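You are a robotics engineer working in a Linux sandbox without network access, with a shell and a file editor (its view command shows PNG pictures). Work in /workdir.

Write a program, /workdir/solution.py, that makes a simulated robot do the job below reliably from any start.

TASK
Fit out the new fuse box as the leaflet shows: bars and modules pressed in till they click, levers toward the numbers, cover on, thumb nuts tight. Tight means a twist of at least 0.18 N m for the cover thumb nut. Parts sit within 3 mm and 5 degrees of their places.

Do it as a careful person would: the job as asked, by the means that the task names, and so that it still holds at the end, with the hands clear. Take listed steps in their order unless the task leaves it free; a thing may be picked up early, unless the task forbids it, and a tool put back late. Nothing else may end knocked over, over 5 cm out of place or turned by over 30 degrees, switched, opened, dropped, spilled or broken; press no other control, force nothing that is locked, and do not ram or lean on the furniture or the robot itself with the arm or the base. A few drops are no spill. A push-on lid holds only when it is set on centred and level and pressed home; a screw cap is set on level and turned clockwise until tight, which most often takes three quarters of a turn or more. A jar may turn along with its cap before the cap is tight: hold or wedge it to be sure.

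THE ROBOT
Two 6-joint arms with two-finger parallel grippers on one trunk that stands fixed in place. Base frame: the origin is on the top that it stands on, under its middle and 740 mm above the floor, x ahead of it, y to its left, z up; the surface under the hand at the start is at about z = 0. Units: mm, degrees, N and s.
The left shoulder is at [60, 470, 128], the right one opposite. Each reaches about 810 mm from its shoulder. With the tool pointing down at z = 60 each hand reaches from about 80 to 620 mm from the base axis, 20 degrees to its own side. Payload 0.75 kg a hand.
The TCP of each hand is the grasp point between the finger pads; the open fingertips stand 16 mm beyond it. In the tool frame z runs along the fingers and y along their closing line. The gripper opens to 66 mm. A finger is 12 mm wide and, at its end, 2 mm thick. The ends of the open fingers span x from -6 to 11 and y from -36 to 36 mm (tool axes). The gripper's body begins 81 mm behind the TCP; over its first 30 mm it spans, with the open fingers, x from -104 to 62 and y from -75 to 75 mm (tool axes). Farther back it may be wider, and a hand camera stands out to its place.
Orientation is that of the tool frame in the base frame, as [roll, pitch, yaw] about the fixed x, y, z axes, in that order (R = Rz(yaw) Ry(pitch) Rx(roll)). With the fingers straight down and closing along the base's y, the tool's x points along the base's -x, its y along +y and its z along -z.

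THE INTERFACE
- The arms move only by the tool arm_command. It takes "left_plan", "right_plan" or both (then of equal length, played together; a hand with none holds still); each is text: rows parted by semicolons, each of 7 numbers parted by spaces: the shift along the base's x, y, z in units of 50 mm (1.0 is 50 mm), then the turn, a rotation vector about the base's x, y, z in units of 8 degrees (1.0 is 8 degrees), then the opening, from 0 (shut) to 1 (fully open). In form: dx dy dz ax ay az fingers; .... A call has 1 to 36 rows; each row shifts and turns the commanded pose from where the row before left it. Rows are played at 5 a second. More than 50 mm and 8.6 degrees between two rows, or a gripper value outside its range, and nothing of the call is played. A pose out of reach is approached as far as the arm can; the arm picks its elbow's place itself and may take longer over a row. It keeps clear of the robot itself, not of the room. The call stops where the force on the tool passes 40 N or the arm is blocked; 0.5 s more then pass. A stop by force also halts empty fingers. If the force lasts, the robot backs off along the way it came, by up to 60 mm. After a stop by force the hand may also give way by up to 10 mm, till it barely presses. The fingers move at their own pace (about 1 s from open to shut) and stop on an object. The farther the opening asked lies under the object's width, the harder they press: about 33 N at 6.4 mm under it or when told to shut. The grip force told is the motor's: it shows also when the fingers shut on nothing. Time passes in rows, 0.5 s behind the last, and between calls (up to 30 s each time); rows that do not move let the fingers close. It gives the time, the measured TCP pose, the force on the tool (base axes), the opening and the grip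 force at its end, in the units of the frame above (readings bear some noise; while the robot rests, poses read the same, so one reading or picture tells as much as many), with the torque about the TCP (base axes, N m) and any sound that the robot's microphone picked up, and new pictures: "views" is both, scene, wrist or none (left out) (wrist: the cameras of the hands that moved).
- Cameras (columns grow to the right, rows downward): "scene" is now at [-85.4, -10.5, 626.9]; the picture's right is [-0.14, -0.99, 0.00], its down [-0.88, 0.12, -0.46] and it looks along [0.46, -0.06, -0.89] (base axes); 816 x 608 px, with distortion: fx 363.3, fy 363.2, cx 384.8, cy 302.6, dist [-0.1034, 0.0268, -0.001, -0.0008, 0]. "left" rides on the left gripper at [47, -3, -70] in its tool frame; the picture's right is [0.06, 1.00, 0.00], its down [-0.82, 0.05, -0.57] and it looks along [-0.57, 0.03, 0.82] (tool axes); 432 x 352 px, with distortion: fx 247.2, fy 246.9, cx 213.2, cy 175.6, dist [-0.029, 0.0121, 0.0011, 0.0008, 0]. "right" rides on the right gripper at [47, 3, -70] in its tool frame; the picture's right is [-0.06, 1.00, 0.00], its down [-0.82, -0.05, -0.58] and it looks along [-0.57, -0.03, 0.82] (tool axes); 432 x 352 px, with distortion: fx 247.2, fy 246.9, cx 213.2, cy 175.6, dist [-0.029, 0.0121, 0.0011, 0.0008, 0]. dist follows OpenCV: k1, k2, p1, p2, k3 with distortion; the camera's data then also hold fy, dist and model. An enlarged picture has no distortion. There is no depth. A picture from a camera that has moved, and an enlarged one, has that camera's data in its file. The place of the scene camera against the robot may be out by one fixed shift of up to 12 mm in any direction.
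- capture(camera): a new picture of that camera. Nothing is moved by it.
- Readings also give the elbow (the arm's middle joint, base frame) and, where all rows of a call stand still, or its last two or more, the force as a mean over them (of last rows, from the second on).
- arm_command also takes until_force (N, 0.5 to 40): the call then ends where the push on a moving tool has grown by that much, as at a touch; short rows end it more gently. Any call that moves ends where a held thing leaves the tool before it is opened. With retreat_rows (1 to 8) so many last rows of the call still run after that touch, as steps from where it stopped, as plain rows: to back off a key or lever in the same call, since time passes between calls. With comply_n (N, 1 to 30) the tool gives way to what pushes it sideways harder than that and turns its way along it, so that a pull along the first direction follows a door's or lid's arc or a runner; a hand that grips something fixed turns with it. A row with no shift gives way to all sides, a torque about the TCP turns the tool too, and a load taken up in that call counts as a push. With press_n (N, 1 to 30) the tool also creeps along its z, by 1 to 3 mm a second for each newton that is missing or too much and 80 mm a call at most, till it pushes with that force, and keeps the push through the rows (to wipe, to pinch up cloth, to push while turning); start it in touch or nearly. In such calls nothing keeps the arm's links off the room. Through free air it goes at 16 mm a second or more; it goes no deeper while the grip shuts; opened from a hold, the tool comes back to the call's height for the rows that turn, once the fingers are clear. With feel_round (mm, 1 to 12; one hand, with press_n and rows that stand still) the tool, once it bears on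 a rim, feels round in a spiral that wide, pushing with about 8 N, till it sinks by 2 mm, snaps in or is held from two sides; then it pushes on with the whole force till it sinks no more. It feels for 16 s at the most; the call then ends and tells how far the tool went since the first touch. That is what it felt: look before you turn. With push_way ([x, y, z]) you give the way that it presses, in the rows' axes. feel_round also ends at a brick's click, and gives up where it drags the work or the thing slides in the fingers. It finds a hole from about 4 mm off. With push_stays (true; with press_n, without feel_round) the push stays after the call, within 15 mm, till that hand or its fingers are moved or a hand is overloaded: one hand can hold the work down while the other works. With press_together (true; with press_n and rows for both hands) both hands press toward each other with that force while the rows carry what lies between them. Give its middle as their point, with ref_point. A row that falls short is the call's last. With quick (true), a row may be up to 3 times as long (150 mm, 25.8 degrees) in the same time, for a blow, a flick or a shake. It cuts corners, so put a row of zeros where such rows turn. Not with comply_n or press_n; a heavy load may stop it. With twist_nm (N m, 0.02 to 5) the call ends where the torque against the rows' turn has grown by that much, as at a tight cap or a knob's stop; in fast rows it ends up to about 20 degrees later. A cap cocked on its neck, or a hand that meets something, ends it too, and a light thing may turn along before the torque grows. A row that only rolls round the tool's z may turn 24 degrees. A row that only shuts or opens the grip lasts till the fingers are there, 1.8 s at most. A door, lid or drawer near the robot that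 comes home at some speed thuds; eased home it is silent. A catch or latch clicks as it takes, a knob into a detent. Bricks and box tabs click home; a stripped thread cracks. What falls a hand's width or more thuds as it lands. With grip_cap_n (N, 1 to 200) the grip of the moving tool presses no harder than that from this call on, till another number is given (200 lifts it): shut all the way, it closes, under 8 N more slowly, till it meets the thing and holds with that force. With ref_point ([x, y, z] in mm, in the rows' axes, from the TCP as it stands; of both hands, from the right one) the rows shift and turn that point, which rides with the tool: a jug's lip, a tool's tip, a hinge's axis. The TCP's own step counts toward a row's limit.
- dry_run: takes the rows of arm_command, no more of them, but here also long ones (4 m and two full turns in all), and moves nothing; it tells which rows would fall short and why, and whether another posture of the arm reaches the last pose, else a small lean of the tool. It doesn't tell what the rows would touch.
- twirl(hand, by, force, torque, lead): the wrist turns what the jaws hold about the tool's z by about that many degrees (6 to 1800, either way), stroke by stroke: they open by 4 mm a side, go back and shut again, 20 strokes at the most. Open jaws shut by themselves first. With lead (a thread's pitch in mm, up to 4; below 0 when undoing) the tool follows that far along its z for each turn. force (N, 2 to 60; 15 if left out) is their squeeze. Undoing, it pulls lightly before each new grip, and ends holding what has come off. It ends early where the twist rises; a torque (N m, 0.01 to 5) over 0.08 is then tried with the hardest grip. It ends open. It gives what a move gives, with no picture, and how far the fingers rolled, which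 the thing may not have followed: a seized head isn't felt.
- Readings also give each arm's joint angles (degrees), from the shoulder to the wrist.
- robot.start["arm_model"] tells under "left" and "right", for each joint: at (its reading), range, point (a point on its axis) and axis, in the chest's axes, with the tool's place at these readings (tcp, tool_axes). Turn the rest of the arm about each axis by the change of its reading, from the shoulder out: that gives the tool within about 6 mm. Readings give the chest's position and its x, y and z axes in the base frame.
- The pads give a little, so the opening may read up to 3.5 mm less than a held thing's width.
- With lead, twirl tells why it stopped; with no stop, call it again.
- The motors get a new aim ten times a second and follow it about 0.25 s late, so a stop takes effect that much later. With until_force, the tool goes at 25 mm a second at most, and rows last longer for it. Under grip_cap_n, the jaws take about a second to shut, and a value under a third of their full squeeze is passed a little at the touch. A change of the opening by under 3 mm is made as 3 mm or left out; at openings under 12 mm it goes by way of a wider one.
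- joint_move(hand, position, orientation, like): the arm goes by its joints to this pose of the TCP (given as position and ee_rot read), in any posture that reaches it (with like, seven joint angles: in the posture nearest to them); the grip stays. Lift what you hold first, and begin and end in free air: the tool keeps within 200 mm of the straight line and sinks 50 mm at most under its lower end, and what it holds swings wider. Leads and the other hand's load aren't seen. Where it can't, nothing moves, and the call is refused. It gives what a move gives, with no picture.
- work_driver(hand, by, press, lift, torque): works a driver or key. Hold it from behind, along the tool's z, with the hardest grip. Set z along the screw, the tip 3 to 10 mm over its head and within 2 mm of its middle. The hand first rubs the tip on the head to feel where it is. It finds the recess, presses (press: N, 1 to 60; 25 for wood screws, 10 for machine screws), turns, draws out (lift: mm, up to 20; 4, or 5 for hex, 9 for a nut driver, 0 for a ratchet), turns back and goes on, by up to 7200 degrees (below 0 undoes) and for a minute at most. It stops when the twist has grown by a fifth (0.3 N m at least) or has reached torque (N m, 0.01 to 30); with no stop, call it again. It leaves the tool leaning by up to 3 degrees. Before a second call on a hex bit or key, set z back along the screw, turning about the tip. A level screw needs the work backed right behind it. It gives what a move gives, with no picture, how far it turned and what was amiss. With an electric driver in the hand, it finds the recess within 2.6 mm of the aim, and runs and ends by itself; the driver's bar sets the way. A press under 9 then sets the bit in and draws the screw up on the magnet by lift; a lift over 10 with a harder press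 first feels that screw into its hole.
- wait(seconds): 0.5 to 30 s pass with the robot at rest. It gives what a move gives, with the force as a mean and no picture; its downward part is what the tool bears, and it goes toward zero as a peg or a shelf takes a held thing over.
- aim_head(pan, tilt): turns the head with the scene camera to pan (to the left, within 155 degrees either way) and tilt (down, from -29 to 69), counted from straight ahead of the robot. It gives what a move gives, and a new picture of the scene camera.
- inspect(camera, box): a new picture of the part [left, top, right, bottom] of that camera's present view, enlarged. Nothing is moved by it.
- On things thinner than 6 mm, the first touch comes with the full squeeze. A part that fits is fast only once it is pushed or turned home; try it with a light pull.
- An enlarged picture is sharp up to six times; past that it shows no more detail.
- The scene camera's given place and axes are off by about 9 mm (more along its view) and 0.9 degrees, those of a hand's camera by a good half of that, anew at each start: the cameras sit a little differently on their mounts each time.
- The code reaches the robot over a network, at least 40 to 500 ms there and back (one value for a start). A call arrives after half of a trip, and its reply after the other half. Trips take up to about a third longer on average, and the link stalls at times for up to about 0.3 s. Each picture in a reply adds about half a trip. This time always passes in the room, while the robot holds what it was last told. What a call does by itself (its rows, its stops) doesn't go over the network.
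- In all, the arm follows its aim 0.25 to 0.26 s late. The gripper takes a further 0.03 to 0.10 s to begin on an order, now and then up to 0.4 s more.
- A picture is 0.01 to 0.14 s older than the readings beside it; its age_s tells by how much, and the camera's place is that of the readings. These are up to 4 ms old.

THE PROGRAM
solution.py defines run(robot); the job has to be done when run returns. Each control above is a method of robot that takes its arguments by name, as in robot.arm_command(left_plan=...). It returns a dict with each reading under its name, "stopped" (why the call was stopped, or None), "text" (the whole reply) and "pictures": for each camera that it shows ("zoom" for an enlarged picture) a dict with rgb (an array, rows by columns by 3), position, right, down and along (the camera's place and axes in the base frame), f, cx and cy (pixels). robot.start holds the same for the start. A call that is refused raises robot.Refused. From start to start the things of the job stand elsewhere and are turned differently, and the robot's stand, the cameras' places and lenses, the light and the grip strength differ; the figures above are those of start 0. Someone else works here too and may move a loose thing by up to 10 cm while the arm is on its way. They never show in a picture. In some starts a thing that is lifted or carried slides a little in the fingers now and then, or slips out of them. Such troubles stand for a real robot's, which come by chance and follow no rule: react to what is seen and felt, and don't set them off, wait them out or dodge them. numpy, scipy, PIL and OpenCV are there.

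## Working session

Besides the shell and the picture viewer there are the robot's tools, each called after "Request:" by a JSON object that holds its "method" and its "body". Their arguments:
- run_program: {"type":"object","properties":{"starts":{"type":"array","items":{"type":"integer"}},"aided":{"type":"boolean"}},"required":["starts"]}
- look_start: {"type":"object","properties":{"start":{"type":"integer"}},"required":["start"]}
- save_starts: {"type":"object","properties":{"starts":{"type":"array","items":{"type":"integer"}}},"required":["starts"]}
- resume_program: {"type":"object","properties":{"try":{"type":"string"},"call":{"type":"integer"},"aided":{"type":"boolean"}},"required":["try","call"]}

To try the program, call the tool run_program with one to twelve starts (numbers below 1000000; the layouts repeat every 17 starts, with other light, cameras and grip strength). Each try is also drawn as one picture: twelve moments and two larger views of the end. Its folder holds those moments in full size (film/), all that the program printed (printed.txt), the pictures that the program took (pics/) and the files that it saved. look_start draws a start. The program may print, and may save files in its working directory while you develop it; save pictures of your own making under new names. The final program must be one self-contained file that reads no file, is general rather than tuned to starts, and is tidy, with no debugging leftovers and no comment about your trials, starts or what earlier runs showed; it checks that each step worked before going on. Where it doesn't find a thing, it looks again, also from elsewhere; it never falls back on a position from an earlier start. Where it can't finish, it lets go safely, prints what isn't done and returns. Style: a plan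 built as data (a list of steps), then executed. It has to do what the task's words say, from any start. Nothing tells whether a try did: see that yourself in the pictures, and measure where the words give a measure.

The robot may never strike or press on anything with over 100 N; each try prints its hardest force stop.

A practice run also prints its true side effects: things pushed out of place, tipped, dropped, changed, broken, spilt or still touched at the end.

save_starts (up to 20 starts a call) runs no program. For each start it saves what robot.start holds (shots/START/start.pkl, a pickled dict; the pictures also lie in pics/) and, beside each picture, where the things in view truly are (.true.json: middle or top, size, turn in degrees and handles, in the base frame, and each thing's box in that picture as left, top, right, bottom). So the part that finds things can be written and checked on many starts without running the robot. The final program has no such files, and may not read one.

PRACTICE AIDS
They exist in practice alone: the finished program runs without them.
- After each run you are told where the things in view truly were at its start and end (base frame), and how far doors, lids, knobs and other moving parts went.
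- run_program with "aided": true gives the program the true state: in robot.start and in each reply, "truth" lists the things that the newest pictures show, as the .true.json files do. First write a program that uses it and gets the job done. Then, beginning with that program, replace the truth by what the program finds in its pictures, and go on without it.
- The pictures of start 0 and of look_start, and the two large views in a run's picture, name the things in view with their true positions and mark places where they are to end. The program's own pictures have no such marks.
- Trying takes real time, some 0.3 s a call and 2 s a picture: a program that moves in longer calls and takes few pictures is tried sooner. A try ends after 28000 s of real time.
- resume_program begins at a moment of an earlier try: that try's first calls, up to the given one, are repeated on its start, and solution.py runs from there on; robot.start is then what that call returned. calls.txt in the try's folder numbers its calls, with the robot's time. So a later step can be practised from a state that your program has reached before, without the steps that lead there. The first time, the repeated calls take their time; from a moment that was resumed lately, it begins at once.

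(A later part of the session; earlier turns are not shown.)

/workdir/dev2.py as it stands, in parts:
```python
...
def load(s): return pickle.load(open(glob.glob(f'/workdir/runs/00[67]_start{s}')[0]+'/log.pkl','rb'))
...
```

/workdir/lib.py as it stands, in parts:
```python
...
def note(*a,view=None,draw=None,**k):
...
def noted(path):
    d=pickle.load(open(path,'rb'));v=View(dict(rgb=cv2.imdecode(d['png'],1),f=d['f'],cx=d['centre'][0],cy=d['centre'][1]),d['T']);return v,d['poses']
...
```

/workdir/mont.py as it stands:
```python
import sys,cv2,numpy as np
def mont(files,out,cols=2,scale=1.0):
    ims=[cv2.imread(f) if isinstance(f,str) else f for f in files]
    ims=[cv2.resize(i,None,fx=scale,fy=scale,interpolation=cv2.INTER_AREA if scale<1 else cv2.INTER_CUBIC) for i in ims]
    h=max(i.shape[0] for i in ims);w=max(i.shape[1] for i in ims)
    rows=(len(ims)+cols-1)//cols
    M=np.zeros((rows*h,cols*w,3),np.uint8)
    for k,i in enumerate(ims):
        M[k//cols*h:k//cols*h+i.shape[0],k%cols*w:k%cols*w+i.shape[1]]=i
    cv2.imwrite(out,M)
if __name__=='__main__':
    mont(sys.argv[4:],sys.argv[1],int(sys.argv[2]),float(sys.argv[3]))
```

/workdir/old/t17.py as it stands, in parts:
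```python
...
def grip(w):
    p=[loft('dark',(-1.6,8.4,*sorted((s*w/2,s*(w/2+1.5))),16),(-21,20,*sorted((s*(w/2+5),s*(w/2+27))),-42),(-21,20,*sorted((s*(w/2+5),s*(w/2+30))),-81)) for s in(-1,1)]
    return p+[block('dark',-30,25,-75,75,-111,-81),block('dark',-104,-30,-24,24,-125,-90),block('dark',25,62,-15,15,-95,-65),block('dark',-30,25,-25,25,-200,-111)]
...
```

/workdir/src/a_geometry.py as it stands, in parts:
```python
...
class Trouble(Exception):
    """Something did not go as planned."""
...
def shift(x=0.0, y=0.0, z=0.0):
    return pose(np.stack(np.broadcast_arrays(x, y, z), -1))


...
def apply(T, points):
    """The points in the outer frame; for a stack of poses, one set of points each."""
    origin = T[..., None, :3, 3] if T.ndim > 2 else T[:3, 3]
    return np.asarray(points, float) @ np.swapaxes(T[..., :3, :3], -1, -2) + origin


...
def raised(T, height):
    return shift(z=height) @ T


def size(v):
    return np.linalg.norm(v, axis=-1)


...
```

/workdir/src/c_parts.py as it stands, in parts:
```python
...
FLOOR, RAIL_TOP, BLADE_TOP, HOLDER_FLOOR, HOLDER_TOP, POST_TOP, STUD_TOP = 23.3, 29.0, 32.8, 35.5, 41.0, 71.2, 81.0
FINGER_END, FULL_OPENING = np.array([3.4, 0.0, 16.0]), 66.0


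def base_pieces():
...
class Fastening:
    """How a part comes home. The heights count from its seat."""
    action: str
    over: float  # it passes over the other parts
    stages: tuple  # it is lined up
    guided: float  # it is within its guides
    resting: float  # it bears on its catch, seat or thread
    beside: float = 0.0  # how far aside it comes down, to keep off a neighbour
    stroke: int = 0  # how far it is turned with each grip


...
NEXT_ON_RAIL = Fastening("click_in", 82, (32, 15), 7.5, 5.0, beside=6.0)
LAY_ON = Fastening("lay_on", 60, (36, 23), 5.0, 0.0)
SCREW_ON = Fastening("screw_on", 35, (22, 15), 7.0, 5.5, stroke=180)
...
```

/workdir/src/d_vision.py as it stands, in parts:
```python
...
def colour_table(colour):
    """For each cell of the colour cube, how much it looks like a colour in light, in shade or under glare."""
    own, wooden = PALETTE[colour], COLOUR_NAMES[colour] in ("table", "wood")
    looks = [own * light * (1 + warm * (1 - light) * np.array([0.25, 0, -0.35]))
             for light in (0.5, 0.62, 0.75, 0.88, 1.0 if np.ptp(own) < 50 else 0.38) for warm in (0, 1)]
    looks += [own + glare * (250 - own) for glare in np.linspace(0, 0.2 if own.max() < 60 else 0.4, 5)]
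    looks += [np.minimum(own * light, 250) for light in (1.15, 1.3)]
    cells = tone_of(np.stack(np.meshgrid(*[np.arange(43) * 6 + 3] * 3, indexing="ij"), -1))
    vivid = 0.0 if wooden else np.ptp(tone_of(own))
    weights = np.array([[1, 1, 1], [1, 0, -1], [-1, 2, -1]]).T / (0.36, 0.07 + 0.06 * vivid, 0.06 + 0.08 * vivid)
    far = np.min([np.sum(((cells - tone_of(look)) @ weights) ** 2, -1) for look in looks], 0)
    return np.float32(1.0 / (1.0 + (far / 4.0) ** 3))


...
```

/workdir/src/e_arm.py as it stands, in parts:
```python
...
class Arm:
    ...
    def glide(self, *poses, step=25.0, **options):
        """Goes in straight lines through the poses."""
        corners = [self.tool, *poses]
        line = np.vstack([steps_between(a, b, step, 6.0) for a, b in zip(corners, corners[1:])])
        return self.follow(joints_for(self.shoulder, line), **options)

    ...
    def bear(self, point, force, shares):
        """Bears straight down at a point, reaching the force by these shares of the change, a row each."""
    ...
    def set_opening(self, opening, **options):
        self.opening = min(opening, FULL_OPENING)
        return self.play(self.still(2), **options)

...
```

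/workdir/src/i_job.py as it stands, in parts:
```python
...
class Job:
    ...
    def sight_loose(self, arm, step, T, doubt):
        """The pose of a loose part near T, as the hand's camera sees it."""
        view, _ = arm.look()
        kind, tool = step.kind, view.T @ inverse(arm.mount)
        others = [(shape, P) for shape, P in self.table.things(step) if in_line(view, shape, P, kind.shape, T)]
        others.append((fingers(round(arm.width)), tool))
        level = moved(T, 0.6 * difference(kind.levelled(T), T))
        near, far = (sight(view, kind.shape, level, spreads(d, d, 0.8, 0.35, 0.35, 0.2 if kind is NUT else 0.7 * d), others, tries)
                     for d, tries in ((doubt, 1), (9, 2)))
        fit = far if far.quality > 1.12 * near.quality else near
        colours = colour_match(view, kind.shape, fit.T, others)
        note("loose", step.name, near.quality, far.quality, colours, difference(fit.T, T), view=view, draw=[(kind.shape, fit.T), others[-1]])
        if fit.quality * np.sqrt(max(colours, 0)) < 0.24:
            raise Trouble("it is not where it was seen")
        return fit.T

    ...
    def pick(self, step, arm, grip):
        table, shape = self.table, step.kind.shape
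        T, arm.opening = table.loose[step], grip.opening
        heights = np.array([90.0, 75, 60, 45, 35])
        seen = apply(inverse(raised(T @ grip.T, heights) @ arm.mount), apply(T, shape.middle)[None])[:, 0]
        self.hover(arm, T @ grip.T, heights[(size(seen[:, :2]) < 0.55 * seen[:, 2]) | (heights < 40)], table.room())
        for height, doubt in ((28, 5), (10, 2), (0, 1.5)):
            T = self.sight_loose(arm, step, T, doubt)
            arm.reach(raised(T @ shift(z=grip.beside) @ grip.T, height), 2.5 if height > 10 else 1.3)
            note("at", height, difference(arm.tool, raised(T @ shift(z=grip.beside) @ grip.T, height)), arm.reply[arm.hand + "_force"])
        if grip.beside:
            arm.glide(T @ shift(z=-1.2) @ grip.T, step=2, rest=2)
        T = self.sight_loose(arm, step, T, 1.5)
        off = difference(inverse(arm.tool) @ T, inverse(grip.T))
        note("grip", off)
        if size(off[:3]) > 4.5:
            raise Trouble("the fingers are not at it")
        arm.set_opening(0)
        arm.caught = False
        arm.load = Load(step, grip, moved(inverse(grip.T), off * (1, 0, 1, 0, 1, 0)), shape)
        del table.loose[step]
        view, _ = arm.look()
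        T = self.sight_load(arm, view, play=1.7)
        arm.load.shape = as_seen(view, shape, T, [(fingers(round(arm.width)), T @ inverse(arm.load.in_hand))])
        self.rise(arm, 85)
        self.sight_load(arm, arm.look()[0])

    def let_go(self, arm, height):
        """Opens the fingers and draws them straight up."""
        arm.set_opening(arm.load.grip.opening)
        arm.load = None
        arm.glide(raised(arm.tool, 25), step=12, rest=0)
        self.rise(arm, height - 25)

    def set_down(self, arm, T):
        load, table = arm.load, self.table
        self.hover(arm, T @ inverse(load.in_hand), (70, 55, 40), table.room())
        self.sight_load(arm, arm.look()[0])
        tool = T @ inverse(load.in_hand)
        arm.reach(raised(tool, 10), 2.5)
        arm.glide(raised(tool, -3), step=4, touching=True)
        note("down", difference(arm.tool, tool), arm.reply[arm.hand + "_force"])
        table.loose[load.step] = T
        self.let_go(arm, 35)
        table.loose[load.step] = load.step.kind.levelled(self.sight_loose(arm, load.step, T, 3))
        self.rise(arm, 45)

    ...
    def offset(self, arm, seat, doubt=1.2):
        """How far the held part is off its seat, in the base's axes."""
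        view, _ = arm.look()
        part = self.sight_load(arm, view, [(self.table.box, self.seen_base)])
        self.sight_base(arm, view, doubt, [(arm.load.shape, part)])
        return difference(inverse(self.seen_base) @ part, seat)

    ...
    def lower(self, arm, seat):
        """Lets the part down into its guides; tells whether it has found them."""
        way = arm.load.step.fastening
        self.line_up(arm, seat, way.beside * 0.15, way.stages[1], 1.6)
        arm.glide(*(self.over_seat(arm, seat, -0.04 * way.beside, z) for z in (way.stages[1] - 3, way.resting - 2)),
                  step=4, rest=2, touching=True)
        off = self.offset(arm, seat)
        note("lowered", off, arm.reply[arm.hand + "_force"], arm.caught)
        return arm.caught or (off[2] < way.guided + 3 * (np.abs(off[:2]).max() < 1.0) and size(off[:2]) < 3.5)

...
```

```bash
cd /workdir; cat > lg <<'EOF'
#!/bin/bash
# lg run [from] [to] : brief log
awk -v a=${2:-0} -v b=${3:-999999} '$1>=a && $1<=b && $4!="load" && $4!="base" && $4!="calibration" && $4!="find" && $4!="survey" && $4!="at" && $4!="loose" && $4!="calibrated" && $1 ~ /^[0-9]+$/' /workdir/runs/$1/log.txt | cut -c1-170
EOF
cat > lga <<'EOF'
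#!/bin/bash
awk -v a=${2:-0} -v b=${3:-999999} '$1>=a && $1<=b && $1 ~ /^[0-9]+$/' /workdir/runs/$1/log.txt | cut -c1-170
EOF
chmod +x lg lga; grep -E 'TROUBLE|leg |TRUTH' runs/028_start55/log.txt | cut -c1-150; grep -E 'TROUBLE|TRUTH' runs/028_start54/log.txt| cut -c1-150;  grep -E 'TROUBLE|TRUTH' runs/028_start57/log.txt| cut -c1-150; python mont.py view/a.png 2 0.8 runs/028_start52/n0059.jpg runs/028_start52/n0061.jpg runs/028_start52/n0063.jpg runs/028_start52/n0065.jpg
```

```text
52 c113 t203 leg neutral bar left 2 35.69 False [ 93.2 197.7   7. ] [0. 1. 0.]
66 c136 t249 leg neutral bar left 37 30.10 False [ 99.3 209.5   0. ] [0. 0. 1.]
80 c163 t297 leg neutral bar left 30 15.66 False [356.1 -38.2   0. ] [0. 0. 1.]
94 c187 t346 leg neutral bar right 1 1.34 True [ 308.2 -166.    35.5] [0. 0. 1.]
174 c261 t459 TRUTH neutral bar [   0.2    0.7    0.5   -0.    -0.  -180. ] [ 253. -214.]
175 c261 t459 leg earth bar left 3 28.55 False [391.2 130.6   7. ] [0. 1. 0.]
189 c286 t506 leg earth bar right 37 16.43 False [  79.9 -212.9    0. ] [0. 0. 1.]
203 c312 t555 TROUBLE earth bar it is not where it was seen
229 c355 t604 TROUBLE earth bar it is not found
255 c392 t643 TROUBLE earth bar it is not found
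281 c429 t683 TROUBLE earth bar it is not found
307 c466 t726 TROUBLE earth bar it is not found
76 c150 t206 TROUBLE neutral bar the left arm was stopped (stopped in row 4 (left hand): the held thing left the tool; the commanded pose is now the m
151 c246 t313 TRUTH neutral bar [   0.2    0.9    0.5   -0.    -0.  -180. ] [208. -95.]
210 c313 t399 TRUTH earth bar [   0.3    0.1    0.5   -0.    -0.  -180. ] [208. -95.]
222 c328 t425 TROUBLE main switch the right arm was stopped (stopped in row 11 (right hand): the held thing left the tool; the commanded pose is now t
295 c417 t513 TRUTH main switch [-2.1  0.9  0.7  0.   0.  -1. ] [208. -95.]
362 c498 t619 TRUTH earth leakage switch [-1.   0.9  0.7  0.   0.  -1. ] [208. -95.]
398 c534 t662 TRUTH yellow breaker [-1.   0.5  0.7  0.   0.  -1. ] [208. -95.]
434 c569 t706 TRUTH blue breaker [-1.   0.6  0.7  0.   0.  -1. ] [208. -95.]
482 c613 t757 TRUTH orange breaker [-0.9  0.6  0.7  0.   0.  -1. ] [208. -95.]
521 c650 t802 TRUTH green breaker [-1.  -0.3  0.7  0.   0.  -1. ] [208. -95.]
572 c697 t858 TRUTH purple breaker [-1.9 -0.2  0.7  0.   0.  -1. ] [208. -95.]
633 c771 t951 TRUTH blank module [-0.9 -0.2  0.7  0.   0.  -1. ] [208. -95.]
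640 c778 t963 TROUBLE cover it is not where it was seen
653 c792 t980 TROUBLE cover it is not where it was seen
664 c804 t995 TROUBLE cover it is not where it was seen
675 c816 t1010 TROUBLE cover it is not where it was seen
688 c830 t1026 TROUBLE cover it is not where it was seen
107 c170 t208 TRUTH neutral bar [-0.8 -0.2  0.5  0.   0.   0. ] [ 231. -258.]
117 c180 t226 TROUBLE earth bar the fingers are not at it
191 c270 t320 TRUTH earth bar [ -0.6   0.4   0.5   0.    0.  180. ] [ 231. -258.]
247 c331 t386 TRUTH main switch [-0.2  0.   1.7  0.   0.   1. ] [ 231. -258.]
320 c416 t483 TRUTH earth leakage switch [-0.1  0.5  0.7  0.   0.   0. ] [ 231. -258.]
368 c463 t535 TRUTH yellow breaker [-1.   0.7  0.7  0.   0.   0. ] [ 231. -258.]
410 c504 t582 TRUTH blue breaker [-1.  -0.6  0.7  0.   0.   0. ] [ 230. -258.]
455 c546 t627 TRUTH orange breaker [0.1 0.1 0.7 0.  0.  1. ] [ 230. -258.]
497 c586 t670 TRUTH green breaker [-0.9 -0.1  0.7  0.   0.   0. ] [ 230. -258.]
542 c629 t716 TRUTH purple breaker [-0.9 -0.3  0.7  0.   0.   0. ] [ 230. -258.]
595 c687 t789 TRUTH blank module [-0.8  0.4  0.7  0.   0.   0. ] [ 230. -258.]
657 c751 t873 TROUBLE cover it has slid in the fingers
705 c802 t935 TRUTH cover [-1.   0.1  0.8  0.   0.   0. ] [ 230. -258.]
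804 c928 t1199 TRUTH first thumb nut [295.2 141.4 -74.2   0.    0.  -70. ] [ 230. -258.]
906 c1059 t1477 TRUTH second thumb nut [-196.4   -0.3    0.8    0.     0.   -40. ] [ 230. -258.]
```

View /workdir/view/a.png

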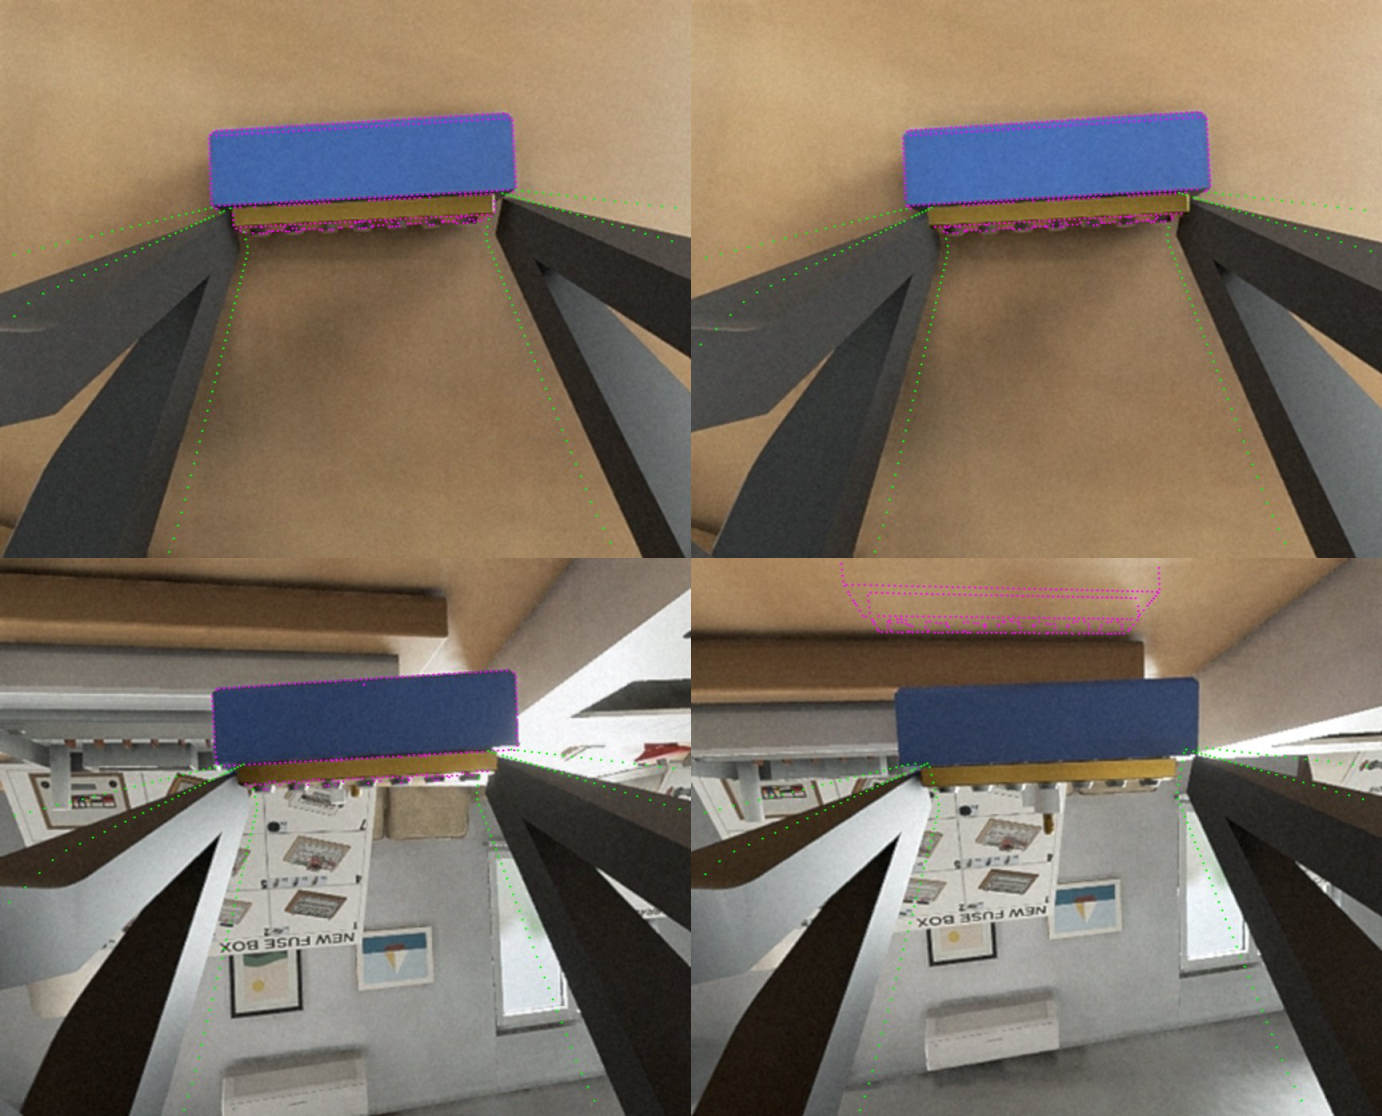

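```bash
cd /workdir; ./lga 028_start54 633 655; ./lg 028_start57 596 720
```

```text
633 c771 t951 TRUTH blank module [-0.9 -0.2  0.7  0.   0.  -1. ] [208. -95.]
634 c771 t951 leg cover left 3 4.98 True [209.5 -94.2  30.2] [0. 0. 1.]
635 c774 t960 loose cover 0.61 0.61 1.00 [-0.4 -0.2 -0.5 -0.2  0.2 -0. ]
636 c775 t962 at 28 [ 1.  -0.7  0.2  0.2  0.2 -0.1] [0.0, 0.7, 1.8]
637 c776 t962 loose cover 0.64 0.64 0.74 [ 0.2 -0.1 -0.1 -0.   0.  -0. ]
638 c777 t963 at 10 [ 0.2 -0.5  0.3 -0.1 -0.1 -0.1] [0.2, -0.3, 2.1]
639 c778 t963 loose cover 0.61 0.61 0.00 [-0.2 -0.3  0.   0.1  0.1  0.1]
640 c778 t963 TROUBLE cover it is not where it was seen
641 c782 t968 find red 0.41 2
642 c782 t968 follow True [0. 0. 0. 0. 0. 0.]
643 c784 t968 find slate 0.63 1
644 c785 t968 find dark 0.54 1
645 c786 t968 find dark 0.52 1
646 c786 t968 again -3.80 []
647 c786 t968 leg cover left 3 4.98 True [209.5 -94.2  30.2] [0. 0. 1.]
648 c788 t977 loose cover 0.62 0.62 0.97 [-0.6 -0.1 -0.6 -0.2  0.2 -0.1]
649 c789 t978 at 28 [ 0.7 -0.8  2.  -0.2 -0.1  0.1] [0.8, 0.9, 1.7]
650 c790 t978 loose cover 0.58 0.64 0.99 [ 1.4 -1.7 -2.1 -0.1 -0.7 -0. ]
651 c791 t980 at 10 [ 0.5  0.7 -1.1 -0.1  0.1  0.1] [0.3, -0.7, 2.0]
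652 c792 t980 loose cover 0.60 0.60 0.00 [-1.   1.3  2.3  0.1  0.9  0.1]
653 c792 t980 TROUBLE cover it is not where it was seen
654 c796 t985 find red 0.41 2
655 c796 t985 follow True [0. 0. 0. 0. 0. 0.]
596 c687 t789 leg cover left 0 13.64 False [184.9  92.7   0. ] [0. 0. 1.]
604 c698 t805 grip [ 0.4  0.2  1.5  0.3 -0.   0. ]
608 c706 t817 down [ 0.1 -0.8 -0.8 -0.3 -0.   0.1] [0.4, 0.3, 11.3]
610 c711 t822 leg cover right 0 1.84 True [ 226.2 -255.8   30.2] [0. 0. 1.]
618 c720 t838 grip [-0.1  0.2  0.9  0.2 -0.1 -0.1]
623 c726 t847 hover [ 1.5 -1.7 75.8 -0.   0.2  0.4]
626 c728 t849 line 0.00 36 [ 1.4  0.4  0.7  0.7  0.1 -0.7]
629 c730 t851 line 0.00 23 [ 1.5  0.3 -0.5  0.1  0.3  0.1]
632 c732 t853 lowered [-1.  -0.4 12.8  0.2  3.1 -0.4] [-0.2, 0.5, 2.8] False
635 c735 t857 line 0.00 23 [ 2.2 -2.5  3.9  0.2 -0.1  0.3]
638 c737 t858 line 0.00 23 [ 2.1 -0.2 -1.  -0.4  0.8 -0.2]
641 c739 t860 line 0.00 23 [ 1.7  1.3 -1.4 -0.1 -0.4  0.2]
644 c741 t861 line 0.00 23 [-0.5 -0.2  0.4  0.   0.4 -0.1]
647 c743 t864 lowered [-0.9 -0.3 13.   0.2  3.3 -0.2] [-0.2, -1.2, 3.3] False
650 c746 t867 line 0.00 23 [ 1.4 -2.9  2.4 -0.8 -0.1  0.1]
653 c748 t868 line 0.00 23 [ 0.9  0.3  1.6  0.  -0.  -0.3]
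656 c750 t871 lowered [ 0.2 -0.4 14.2  0.1  2.5 -1. ] [-0.8, -1.0, 5.4] False
657 c751 t873 TROUBLE cover it has slid in the fingers
659 c755 t877 follow True [0. 0. 0. 0. 0. 0.]
662 c758 t877 again -31.90 []
663 c758 t877 leg cover right True 13.08 False [ 303.9 -571.     0. ] [0. 0. 1.]
665 c762 t890 down [ 1.5 -0.4  0.7 -0.3 -0.5 -0.4] [-1.3, 3.3, 15.6]
667 c767 t895 leg cover right 1 0.93 True [ 226.2 -255.8   30.2] [0. 0. 1.]
675 c775 t907 grip [ 0.8  1.3 -0.4 -0.1 -0.1  0.2]
680 c781 t917 hover [ 2.5  0.4 73.6  0.2 -0.1 -0.1]
683 c783 t919 line 0.00 60 [ 0.3  1.3 -1.   0.   0.2 -0. ]
686 c785 t920 line 0.00 36 [ 0.1  1.2 -0.   0.2  0.2  0.3]
689 c787 t922 line 0.00 23 [ 0.2  2.1 -0.3 -0.  -0.3 -0.3]
692 c789 t923 line 0.00 23 [-0.8  1.9 -0.5  0.   0.1 -0. ]
695 c791 t925 line 0.00 23 [-0.2  1.1 -0.4  0.3 -0.1  0.1]
698 c793 t928 lowered [ 0.5 -0.1 -1.  -1.1  0.1 -0.2] [0.5, 1.1, 0.8] False
701 c796 t930 laid [ 0.1 -0.1 -1.7 -1.4  0.4  0. ]
703 c800 t934 on seat cover 0.73 0.93 [-0.2  0.3 -0.8 -0.2  0.6 -0.2]
704 c801 t935 STATE 10 call 801
705 c802 t935 TRUTH cover [-1.   0.1  0.8  0.   0.   0. ] [ 230. -258.]
706 c802 t935 leg first thumb nut right 40 2.76 True [ 292.4 -349.9   74.2] [0. 0. 1.]
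714 c810 t943 grip [ 0.1 -0.4 -0.6 -0.   0.1  0.1]
719 c816 t954 hover [ 3.1 -0.1 47.9 -0.8 -0.8 -0.2]
```

```bash
cd /workdir; ls runs/028_start54/n06[3-5]*.jpg; grep -B3 -A14 'held thing' runs/028_start54/replies.txt | cut -c1-260 | head -60
```

```text
runs/028_start54/n0630.jpg
runs/028_start54/n0631.jpg
runs/028_start54/n0635.jpg
runs/028_start54/n0637.jpg
runs/028_start54/n0639.jpg
runs/028_start54/n0646.jpg
runs/028_start54/n0648.jpg
runs/028_start54/n0650.jpg
runs/028_start54/n0652.jpg
runs/028_start54/n0659.jpg
chest position: [0.0, 0.0, 128.1]
chest axes: [[1.0, 0.0, 0.0], [0.0, 1.0, 0.0], [0.0, 0.0, 1.0]]
head pan, tilt: [-3.8, 64.0]
stopped in row 4 (left hand): the held thing left the tool; the commanded pose is now the measured one
c151 arm_command {'left_plan': 2}
time_s: 207.8
left_position: [414.2, 181.4, 104.8]
left_ee_rot: [178.3, -38.2, -71.8]
left_force: [0.5, 0.3, 0.5]
left_mean force: [0.33, -0.26, -0.2]
left_moment: [-0.01, -0.01, 0.03]
left_gripper_width: 66.0
left_finger_force: 0.2
left_joint angles: [27.7, 9.0, 0.0, 111.8, 44.7, 40.0, 105.0]
left_elbow: [152.8, 420.8, 414.8]
right_position: [402.7, -542.5, 388.4]
right_ee_rot: [114.0, -8.8, 73.2]
right_force: [-0.3, 0.3, -0.1]
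--
chest axes: [[1.0, 0.0, 0.0], [0.0, 1.0, 0.0], [0.0, 0.0, 1.0]]
head pan, tilt: [-3.8, 64.0]
heard: thud
stopped in row 11 (right hand): the held thing left the tool; the commanded pose is now the measured one
c329 arm_command {'right_plan': 2}
time_s: 427.0
left_position: [406.0, 542.1, 392.2]
left_ee_rot: [166.5, 66.0, 176.3]
left_force: [1.2, 0.3, 1.6]
left_mean force: [0.73, 0.56, 1.31]
left_moment: [-0.01, 0.05, -0.02]
left_gripper_width: 25.8
left_finger_force: 0.0
left_joint angles: [-12.6, -34.9, 0.0, 112.8, 2.4, 35.6, -8.5]
left_elbow: [-60.0, 442.9, 408.1]
right_position: [404.1, -149.8, 190.5]
right_ee_rot: [165.1, 19.7, -52.6]
right_force: [2.2, 1.4, 1.6]
```

```bash
cd /workdir; R=runs/028_start54; Q=runs/028_start57; python mont.py view/a.png 3 0.6 $R/n0637.jpg $R/n0639.jpg $R/n0652.jpg $Q/n0628.jpg $Q/n0631.jpg $Q/n0655.jpg; ./lga 028_start54 66 100 | grep -v find; ./lga 028_start54 211 245 | grep -v find; grep -E '^stopped' $Q/replies.txt | cut -c1-200
```

```text
66 c137 t185 leg neutral bar left 37 25.43 False [369.5  -0.4   0. ] [0. 0. 1.]
67 c140 t195 loose neutral bar 0.63 0.63 0.81 [-0.6  0.4 -0.4 -0.8 -0.2  0.1]
68 c141 t197 at 28 [-0.3 -0.5  0.3  0.1 -0.  -0.1] [0.5, -0.7, 1.0]
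69 c142 t197 loose neutral bar 0.60 0.60 0.91 [-0.   0.3 -0.3  0.3  0.  -0.1]
70 c143 t199 at 10 [ 0.1  0.3  1.3 -0.1  0.1  0.4] [1.1, 0.7, 1.4]
71 c144 t199 loose neutral bar 0.62 0.62 0.92 [-0.1 -0.   0.2  0.1 -0.1  0.1]
72 c145 t200 at 0 [ 0.2  0.4  0.5 -0.1  0.   0.2] [0.6, 0.8, 1.5]
73 c147 t202 loose neutral bar 0.60 0.60 0.90 [ 0.1 -0.5  0.   0.1  0.1  0.1]
74 c147 t202 grip [ 1.  -1.1 -0.2 -0.  -0.2 -0.1]
75 c149 t204 load 0.61 0.60 60.80 [ 0.4 -0.  -0.2  0.3  0.2 -0.1]
76 c150 t206 TROUBLE neutral bar the left arm was stopped (stopped in row 4 (left hand): the held thing left the tool; the commanded pose is now the measured one)
78 c155 t213 follow True [0. 0. 0. 0. 0. 0.]
92 c176 t213 again -3.80 []
93 c176 t213 leg neutral bar left 34 23.54 False [405.3 -16.3   0. ] [0. 0. 1.]
94 c178 t232 loose neutral bar 0.66 0.66 0.84 [ 2.1  1.9 -1.1  0.2  0.2  0.1]
95 c179 t234 at 28 [-0.3 -0.7  0.   0.1  0.  -0.2] [0.1, 0.6, 0.3]
96 c180 t234 loose neutral bar 0.67 0.67 0.80 [-0.3  0.2 -0.2 -0.   0.1 -0.2]
97 c181 t235 at 10 [ 0.7  0.3 -0.2  0.1  0.1 -0.1] [0.3, -0.4, 0.8]
98 c182 t235 loose neutral bar 0.53 0.53 0.72 [-0.1 -0.3  0.4  0.  -0.1  0. ]
99 c183 t237 at 0 [ 0.5  1.  -0.7  0.1  0.1  0.2] [0.6, -0.4, 1.3]
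100 c185 t239 loose neutral bar 0.48 0.48 0.71 [ 0.9 -0.7 -0.2 -0.2 -0.1  0.6]
211 c313 t399 leg main switch right 14 27.85 False [ 383.1 -179.     0. ] [0. 0. 1.]
212 c316 t412 loose main switch 0.64 0.64 0.72 [-1.3 -0.1  0.3  0.   0.6  0.1]
213 c317 t414 at 28 [ 1.2  0.3  1.7  0.  -0.4 -0.1] [5.3, 4.5, -0.2]
214 c318 t414 loose main switch 0.64 0.64 0.68 [ 0.   0.1  0.1 -0.1 -0.  -0. ]
215 c319 t415 at 10 [-0.5  0.2 -0.   0.1 -0.  -0.2] [0.9, 1.0, 0.8]
216 c320 t415 loose main switch 0.61 0.62 0.56 [ 0.4 -0.2  0.2 -0.  -0.1  0.1]
217 c322 t418 at 0 [ 0.9  0.6  0.4  0.  -0.3 -0.2] [6.9, 5.7, -0.9]
218 c323 t418 loose main switch 0.61 0.61 0.50 [-0.4 -0.1 -0.1  0.1 -0.1  0.1]
219 c323 t418 grip [-1.   0.8  0.8 -0.1 -0.2 -0.2]
220 c325 t420 load 0.58 0.58 44.50 [ 1.9  0.6 -0.1 -0.3  0.2 -0.5]
221 c327 t422 load 0.70 0.70 44.50 [-0.   0.1  0.2 -0.1  0.1 -0. ]
222 c328 t425 TROUBLE main switch the right arm was stopped (stopped in row 11 (right hand): the held thing left the tool; the commanded pose is now the measured one)
224 c332 t431 follow True [0. 0. 0. 0. 0. 0.]
236 c352 t431 again -3.80 []
237 c352 t431 leg main switch right 13 15.53 False [ 412.7 -184.4    0. ] [0. 0. 1.]
238 c354 t447 loose main switch 0.57 0.57 0.73 [ 1.4  0.2  1.  -0.1 -0.6 -0.4]
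239 c355 t449 at 28 [-0.1 -1.1  1.8 -0.1  0.1 -0.2] [0.7, 0.1, 1.1]
240 c356 t449 loose main switch 0.55 0.55 0.67 [ 0.  -0.1 -0.2  0.   0.1 -0. ]
241 c357 t451 at 10 [ 0.6 -0.5  0.3 -0.1  0.  -0.3] [-0.3, 0.6, 1.1]
242 c358 t451 loose main switch 0.59 0.59 0.60 [-0.1 -0.1 -0.2 -0.   0.1  0. ]
243 c359 t452 at 0 [-0.8 -0.1  0.9  0.2  0.  -0.1] [0.2, 1.4, 0.8]
244 c360 t452 loose main switch 0.60 0.60 0.54 [ 0.1 -0.3  0.1  0.   0.  -0.1]
245 c360 t452 grip [-0.1 -0.2  1.2  0.1  0.  -0.1]
stopped in row 9 (right hand): the force on the tool passed its limit at 41 N (the readings are from after the stop); the commanded pose is now the measured one
stopped in row 8 (right hand): the force on the tool passed its limit at 48 N (the readings are from after the stop); the commanded pose is now the measured one
stopped in row 9 (right hand): the force on the tool passed its limit at 50 N (the readings are from after the stop); the commanded pose is now the measured one
stopped in row 3 (right hand): the torque grew by the amount asked; the commanded pose is now the measured one
stopped in row 3 (right hand): the torque grew by the amount asked; the commanded pose is now the measured one
stopped in row 3 (right hand): the torque grew by the amount asked; the commanded pose is now the measured one
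stopped in row 4 (right hand): the torque grew by the amount asked; the commanded pose is now the measured one
```

View /workdir/view/a.png

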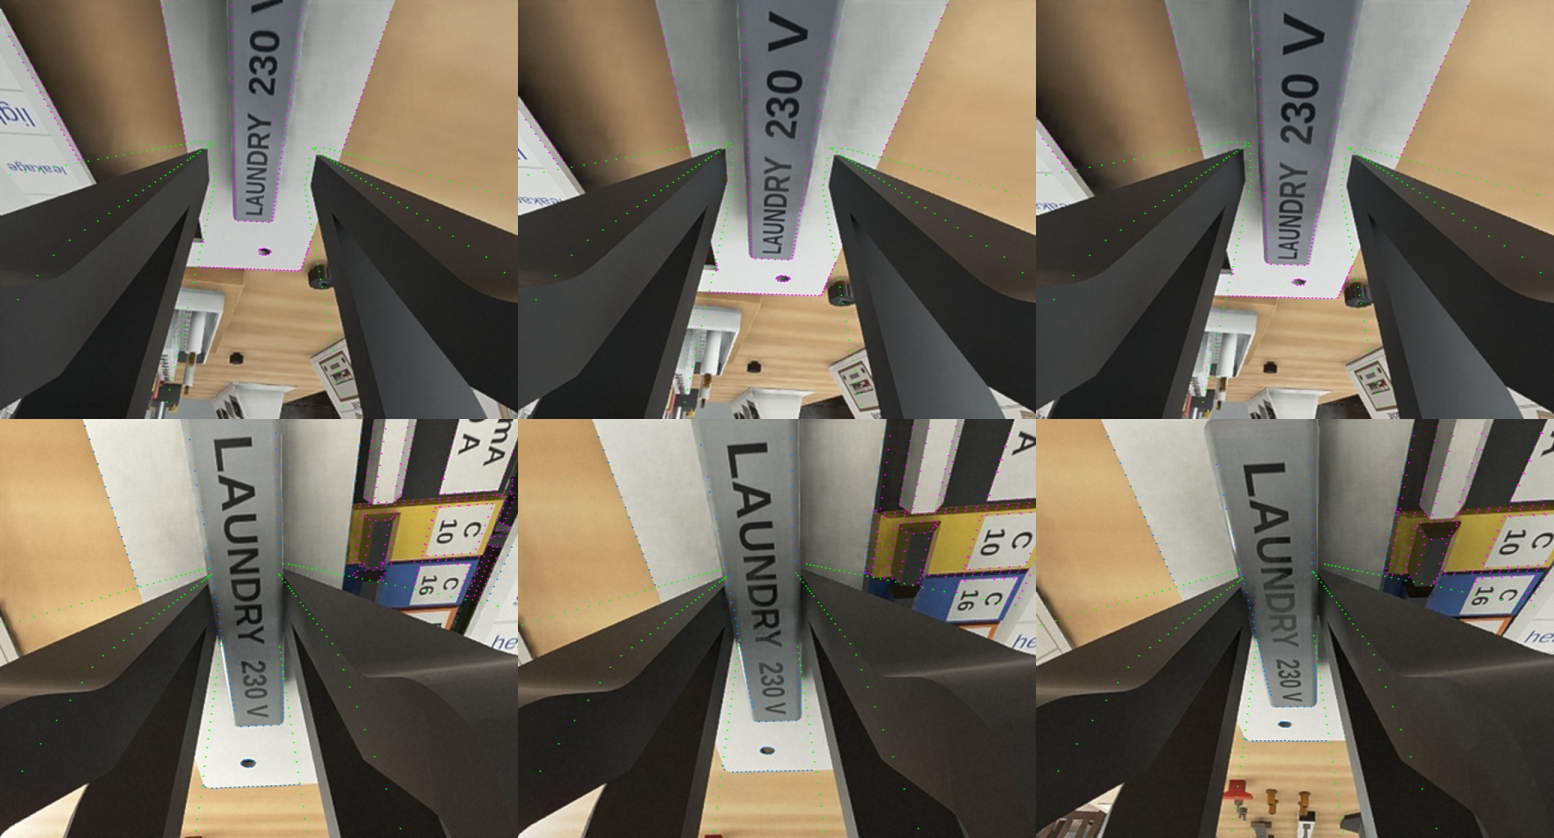

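```bash
cd /workdir; ./lg 028_start57 719 906 | grep -v ' on seat' | cut -c1-200 | head -90; grep -n -B22 'passed its limit' runs/028_start57/replies.txt | grep -E 'c[0-9]+ arm|right_force|right_position'
```

```text
719 c816 t954 hover [ 3.1 -0.1 47.9 -0.8 -0.8 -0.2]
722 c818 t956 line 0.00 35 [ 0.5 -0.9  0.6 -0.3  0.1  0. ]
725 c820 t957 line 0.00 22 [ 0.9 -0.4  1.7  0.1 -0.4 -0.1]
728 c822 t959 line 0.00 15 [ 1.8  0.   0.8  0.  -0.1  0.2]
731 c824 t960 line 0.00 15 [ 0.1 -0.2 -0.9 -0.1  0.  -0.4]
734 c826 t962 lowered [ 0.5 -0.3  5.3  0.1  0.2  0.5] [-0.8, -1.7, 13.1] False
735 c827 t970 stroke 0 4.94 179.92 None [2.5, -0.9, 6.9] [-0.1, 0.03, 0.03] 23.90
740 c834 t988 stroke 1 6.09 179.86 None [-1.2, -0.3, 5.9] [0.07, 0.1, 0.05] 23.90
745 c841 t1007 stroke 2 5.53 179.82 None [0.4, -0.4, 4.7] [0.13, 0.04, 0.02] 23.90
750 c848 t1025 stroke 3 5.06 179.81 None [2.6, 0.7, 2.7] [0.07, 0.05, 0.03] 23.90
755 c855 t1043 stroke 4 4.24 179.71 None [7.0, 2.8, 0.8] [0.1, -0.04, 0.0] 23.90
760 c862 t1062 stroke 5 3.90 179.73 None [4.1, 1.0, 1.1] [-0.02, 0.01, 0.03] 23.90
765 c870 t1082 stroke 6 3.52 179.98 None [5.5, 1.4, 0.0] [0.09, 0.02, -0.03] 23.90
770 c877 t1100 stroke 7 2.90 179.84 None [2.5, 0.2, 1.7] [-0.12, 0.03, 0.01] 23.90
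775 c885 t1119 stroke 8 2.82 179.56 None [1.9, 1.1, 0.2] [-0.12, -0.3, -0.01] 23.90
780 c892 t1137 stroke 9 1.96 179.48 None [5.5, 2.5, 0.5] [0.06, 0.03, 0.03] 23.90
785 c899 t1156 stroke 10 1.67 179.03 None [2.0, 1.1, 1.1] [-0.14, 0.1, 0.01] 23.90
790 c906 t1174 stroke 11 0.85 178.64 None [3.4, 0.9, -0.2] [0.09, 0.25, 0.16] 23.90
795 c914 t1187 stroke 12 -0.01 11.54 stopped in row 3 (right hand): the torque grew by the amount asked; the commanded pose is now the measured one [0.3, 1.4, -1.4] [0.02
800 c922 t1195 stroke 13 0.70 11.30 stopped in row 3 (right hand): the torque grew by the amount asked; the commanded pose is now the measured one [0.0, 0.6, -1.2] [0.06,
803 c927 t1199 STATE 11 call 927
804 c928 t1199 TRUTH first thumb nut [295.2 141.4 -74.2   0.    0.  -70. ] [ 230. -258.]
805 c928 t1199 leg second thumb nut right 20 1.00 True [ 279.4 -154.6   74.2] [0. 0. 1.]
813 c936 t1209 grip [ 0.3  0.5 -1.   0.   0.  -0.1]
818 c942 t1219 hover [ 0.4  1.8 47.4 -0.1 -0.4  0.2]
821 c944 t1221 line 0.00 22 [ 2.7  0.2  0.1 -0.3  0.4  0.4]
824 c946 t1222 line 0.00 15 [ 1.8  1.6  0.6 -0.   0.1 -0. ]
827 c948 t1224 line 0.00 15 [ 1.7  1.7  0.1  0.4 -0.2 -0.1]
830 c950 t1225 line 0.00 15 [ 1.5  0.7 -1.3 -0.1 -0.1 -0.1]
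833 c952 t1226 line 0.00 15 [ 1.3  2.8 -1.2  0.   0.3 -0. ]
836 c954 t1228 lowered [ 0.9 -1.   5.7 -1.1  0.  -0.4] [1.1, 0.7, 6.6] False
837 c955 t1236 stroke 0 5.66 179.26 None [-3.1, -1.5, 3.0] [0.19, -0.1, 0.04] 23.90
842 c963 t1255 stroke 1 5.45 179.96 None [4.7, 3.2, 1.3] [-0.21, 0.03, 0.03] 23.90
847 c970 t1273 stroke 2 4.65 179.62 None [3.1, 1.8, 0.0] [-0.17, -0.04, 0.05] 23.90
852 c977 t1293 stroke 3 4.66 179.77 None [0.4, 1.0, 3.3] [-0.13, 0.06, 0.01] 23.90
857 c985 t1314 stroke 4 3.87 179.73 None [3.0, 2.8, 0.5] [0.0, 0.05, 0.02] 23.90
862 c992 t1333 stroke 5 2.88 179.64 None [3.0, 3.0, 0.1] [0.05, -0.01, -0.04] 23.90
867 c999 t1352 stroke 6 2.23 179.79 None [1.4, 1.0, 0.0] [0.12, -0.04, -0.01] 23.90
872 c1006 t1372 stroke 7 1.82 179.61 None [2.3, 3.2, -0.8] [-0.05, -0.06, 0.04] 23.90
877 c1013 t1391 stroke 8 1.51 179.84 None [4.5, 4.9, -0.4] [-0.08, -0.12, 0.0] 23.90
882 c1020 t1410 stroke 9 1.14 179.82 None [1.1, 0.7, 0.8] [-0.21, 0.13, 0.05] 23.90
887 c1027 t1429 stroke 10 0.94 179.74 None [4.1, 4.4, -0.8] [0.06, -0.02, 0.01] 23.90
892 c1036 t1450 stroke 11 0.37 178.89 None [4.4, 3.4, -0.1] [-0.1, -0.04, 0.16] 23.90
897 c1044 t1464 stroke 12 -0.40 10.97 stopped in row 3 (right hand): the torque grew by the amount asked; the commanded pose is now the measured one [-2.0, -1.8, 1.1] [0.
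902 c1053 t1473 stroke 13 -0.30 12.38 stopped in row 4 (right hand): the torque grew by the amount asked; the commanded pose is now the measured one [-2.2, -1.9, 2.3] [0.
905 c1058 t1477 STATE 12 call 1058
906 c1059 t1477 TRUTH second thumb nut [-196.4   -0.3    0.8    0.     0.   -40. ] [ 230. -258.]
8806-right_position: [285.4, -245.5, 104.9]
8808-right_force: [-0.2, 0.5, 2.8]
8954-right_position: [284.1, -247.0, 105.3]
8956-right_force: [-0.2, -1.2, 3.3]
9051-right_position: [283.4, -248.2, 106.2]
9053-right_force: [-0.8, -1.0, 5.4]
```

```bash
cd /workdir; cp -r src old/src_028; python - <<'EOF'
import re
def sub(f,a,b):
    s=open(f).read();assert s.count(a)==1,(f,a,s.count(a));open(f,'w').write(s.replace(a,b))
J='src/i_job.py'
sub(J,'''        arm.set_opening(arm.load.grip.opening)
        arm.load = None
        arm.glide(raised(arm.tool, 25), step=12, rest=0)''','''        arm.set_opening(min(arm.load.grip.opening, WIDEST_RELEASE))
        arm.load = None
        arm.glide(raised(arm.tool, 25), step=12, rest=0)''')
sub(J,'''        table.loose[load.step] = T
        self.let_go(arm, 35)''','''        arm.bear(apply(arm.tool, FINGER_END), 1.0, (0.5, 1))
        table.loose[load.step] = T
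        self.let_go(arm, 35)''')
sub(J,'''        if fit.quality * np.sqrt(max(colours, 0)) < 0.24:
            raise Trouble("it is not where it was seen")''','''        if fit.quality * np.sqrt(max(colours, 0.25)) < 0.24:
            raise Trouble("it is not where it was seen")''')
sub(J,'''        if fit.quality * np.sqrt(max(colours, 0)) < 0.24:
            raise Trouble("it is not at its seat")''','''        if fit.quality * np.sqrt(max(colours, 0.25)) < 0.24:
            raise Trouble("it is not at its seat")''')
sub(J,'''        """Lets the part down into its guides; tells whether it has found them."""''','''        """Lets the part down into its guides; tells whether it has found them, and how it is tilted."""''')
sub(J,'''step=4, rest=2, touching=True)
        off = self.offset(arm, seat)
        note("lowered", off, arm.reply[arm.hand + "_force"], arm.caught)
        return arm.caught or (off[2] < way.guided + 3 * (np.abs(off[:2]).max() < 1.0) and size(off[:2]) < 3.5)''','''step=4, rest=2, touching=True, until_force=16)
        off = self.offset(arm, seat)
        note("lowered", off, arm.reply[arm.hand + "_force"], arm.caught, bool(arm.reply["stopped"]))
        return arm.caught or (off[2] < way.guided + 3 * (np.abs(off[:2]).max() < 1.0) and size(off[:2]) < 3.5), off[4]''')
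sub(J,'''        arm.caught = False
        for _ in range(5):
            if self.lower(arm, seat) and getattr(self, step.fastening.action)(arm, seat):''','''        arm.caught, aside = False, 0.0
        for _ in range(5):
            guided, tilt = self.lower(arm, shift(aside) @ seat)
            aside -= step.fastening.dodge * np.clip(tilt, -1, 1)
            if guided and getattr(self, step.fastening.action)(arm, seat):''')
P='src/c_parts.py'
sub(P,'''    stroke: int = 0  # how far it is turned with each grip''','''    dodge: float = 0.0  # how far it moves toward an end that has come down on something
    stroke: int = 0  # how far it is turned with each grip''')
sub(P,'''Fastening("lay_on", 60, (36, 23), 5.0, 0.0)''','''Fastening("lay_on", 60, (36, 23), 5.0, 0.0, dodge=1.2)''')
sub(P,'''FINGER_END, FULL_OPENING = np.array([3.4, 0.0, 16.0]), 66.0
''','''FINGER_END, FULL_OPENING = np.array([3.4, 0.0, 16.0]), 66.0
WIDEST_RELEASE = 64.4  # any wider, a bar could wedge between its brass's end and its body's
''')
D='src/d_vision.py'
sub(D,'''for light in (0.5, 0.62, 0.75, 0.88, 1.0 if np.ptp(own) < 50 else 0.38)''','''for light in (0.5, 0.62, 0.75, 0.88, 1.0 if np.ptp(own) < 50 else 0.38)''')
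EOF
python - <<'EOF'
import sys;sys.path.insert(0,'/workdir')
from lib import *
v,P=noted('/workdir/runs/028_start54/n0639.pkl');print(v.rgb[60:180:20,190:235:11])
EOF
```

```text
[[[ 87  93  95]
  [101 108 113]
  [ 33  36  39]
  [ 20  22  24]
  [ 98 105 108]]

 [[ 85  89  92]
  [102 110 114]
  [102 108 112]
  [103 109 113]
  [ 96 102 107]]

 [[ 87  90  94]
  [106 112 116]
  [ 53  56  59]
  [101 108 111]
  [ 97 103 108]]

 [[ 82  87  88]
  [117 123 127]
  [115 122 126]
  [108 113 117]
  [103 109 111]]

 [[ 76  80  80]
  [118 124 128]
  [ 51  54  55]
  [ 76  78  80]
  [108 114 116]]

 [[ 96  98  96]
  [117 122 123]
  [128 130 132]
  [113 116 118]
  [111 115 116]]]
```

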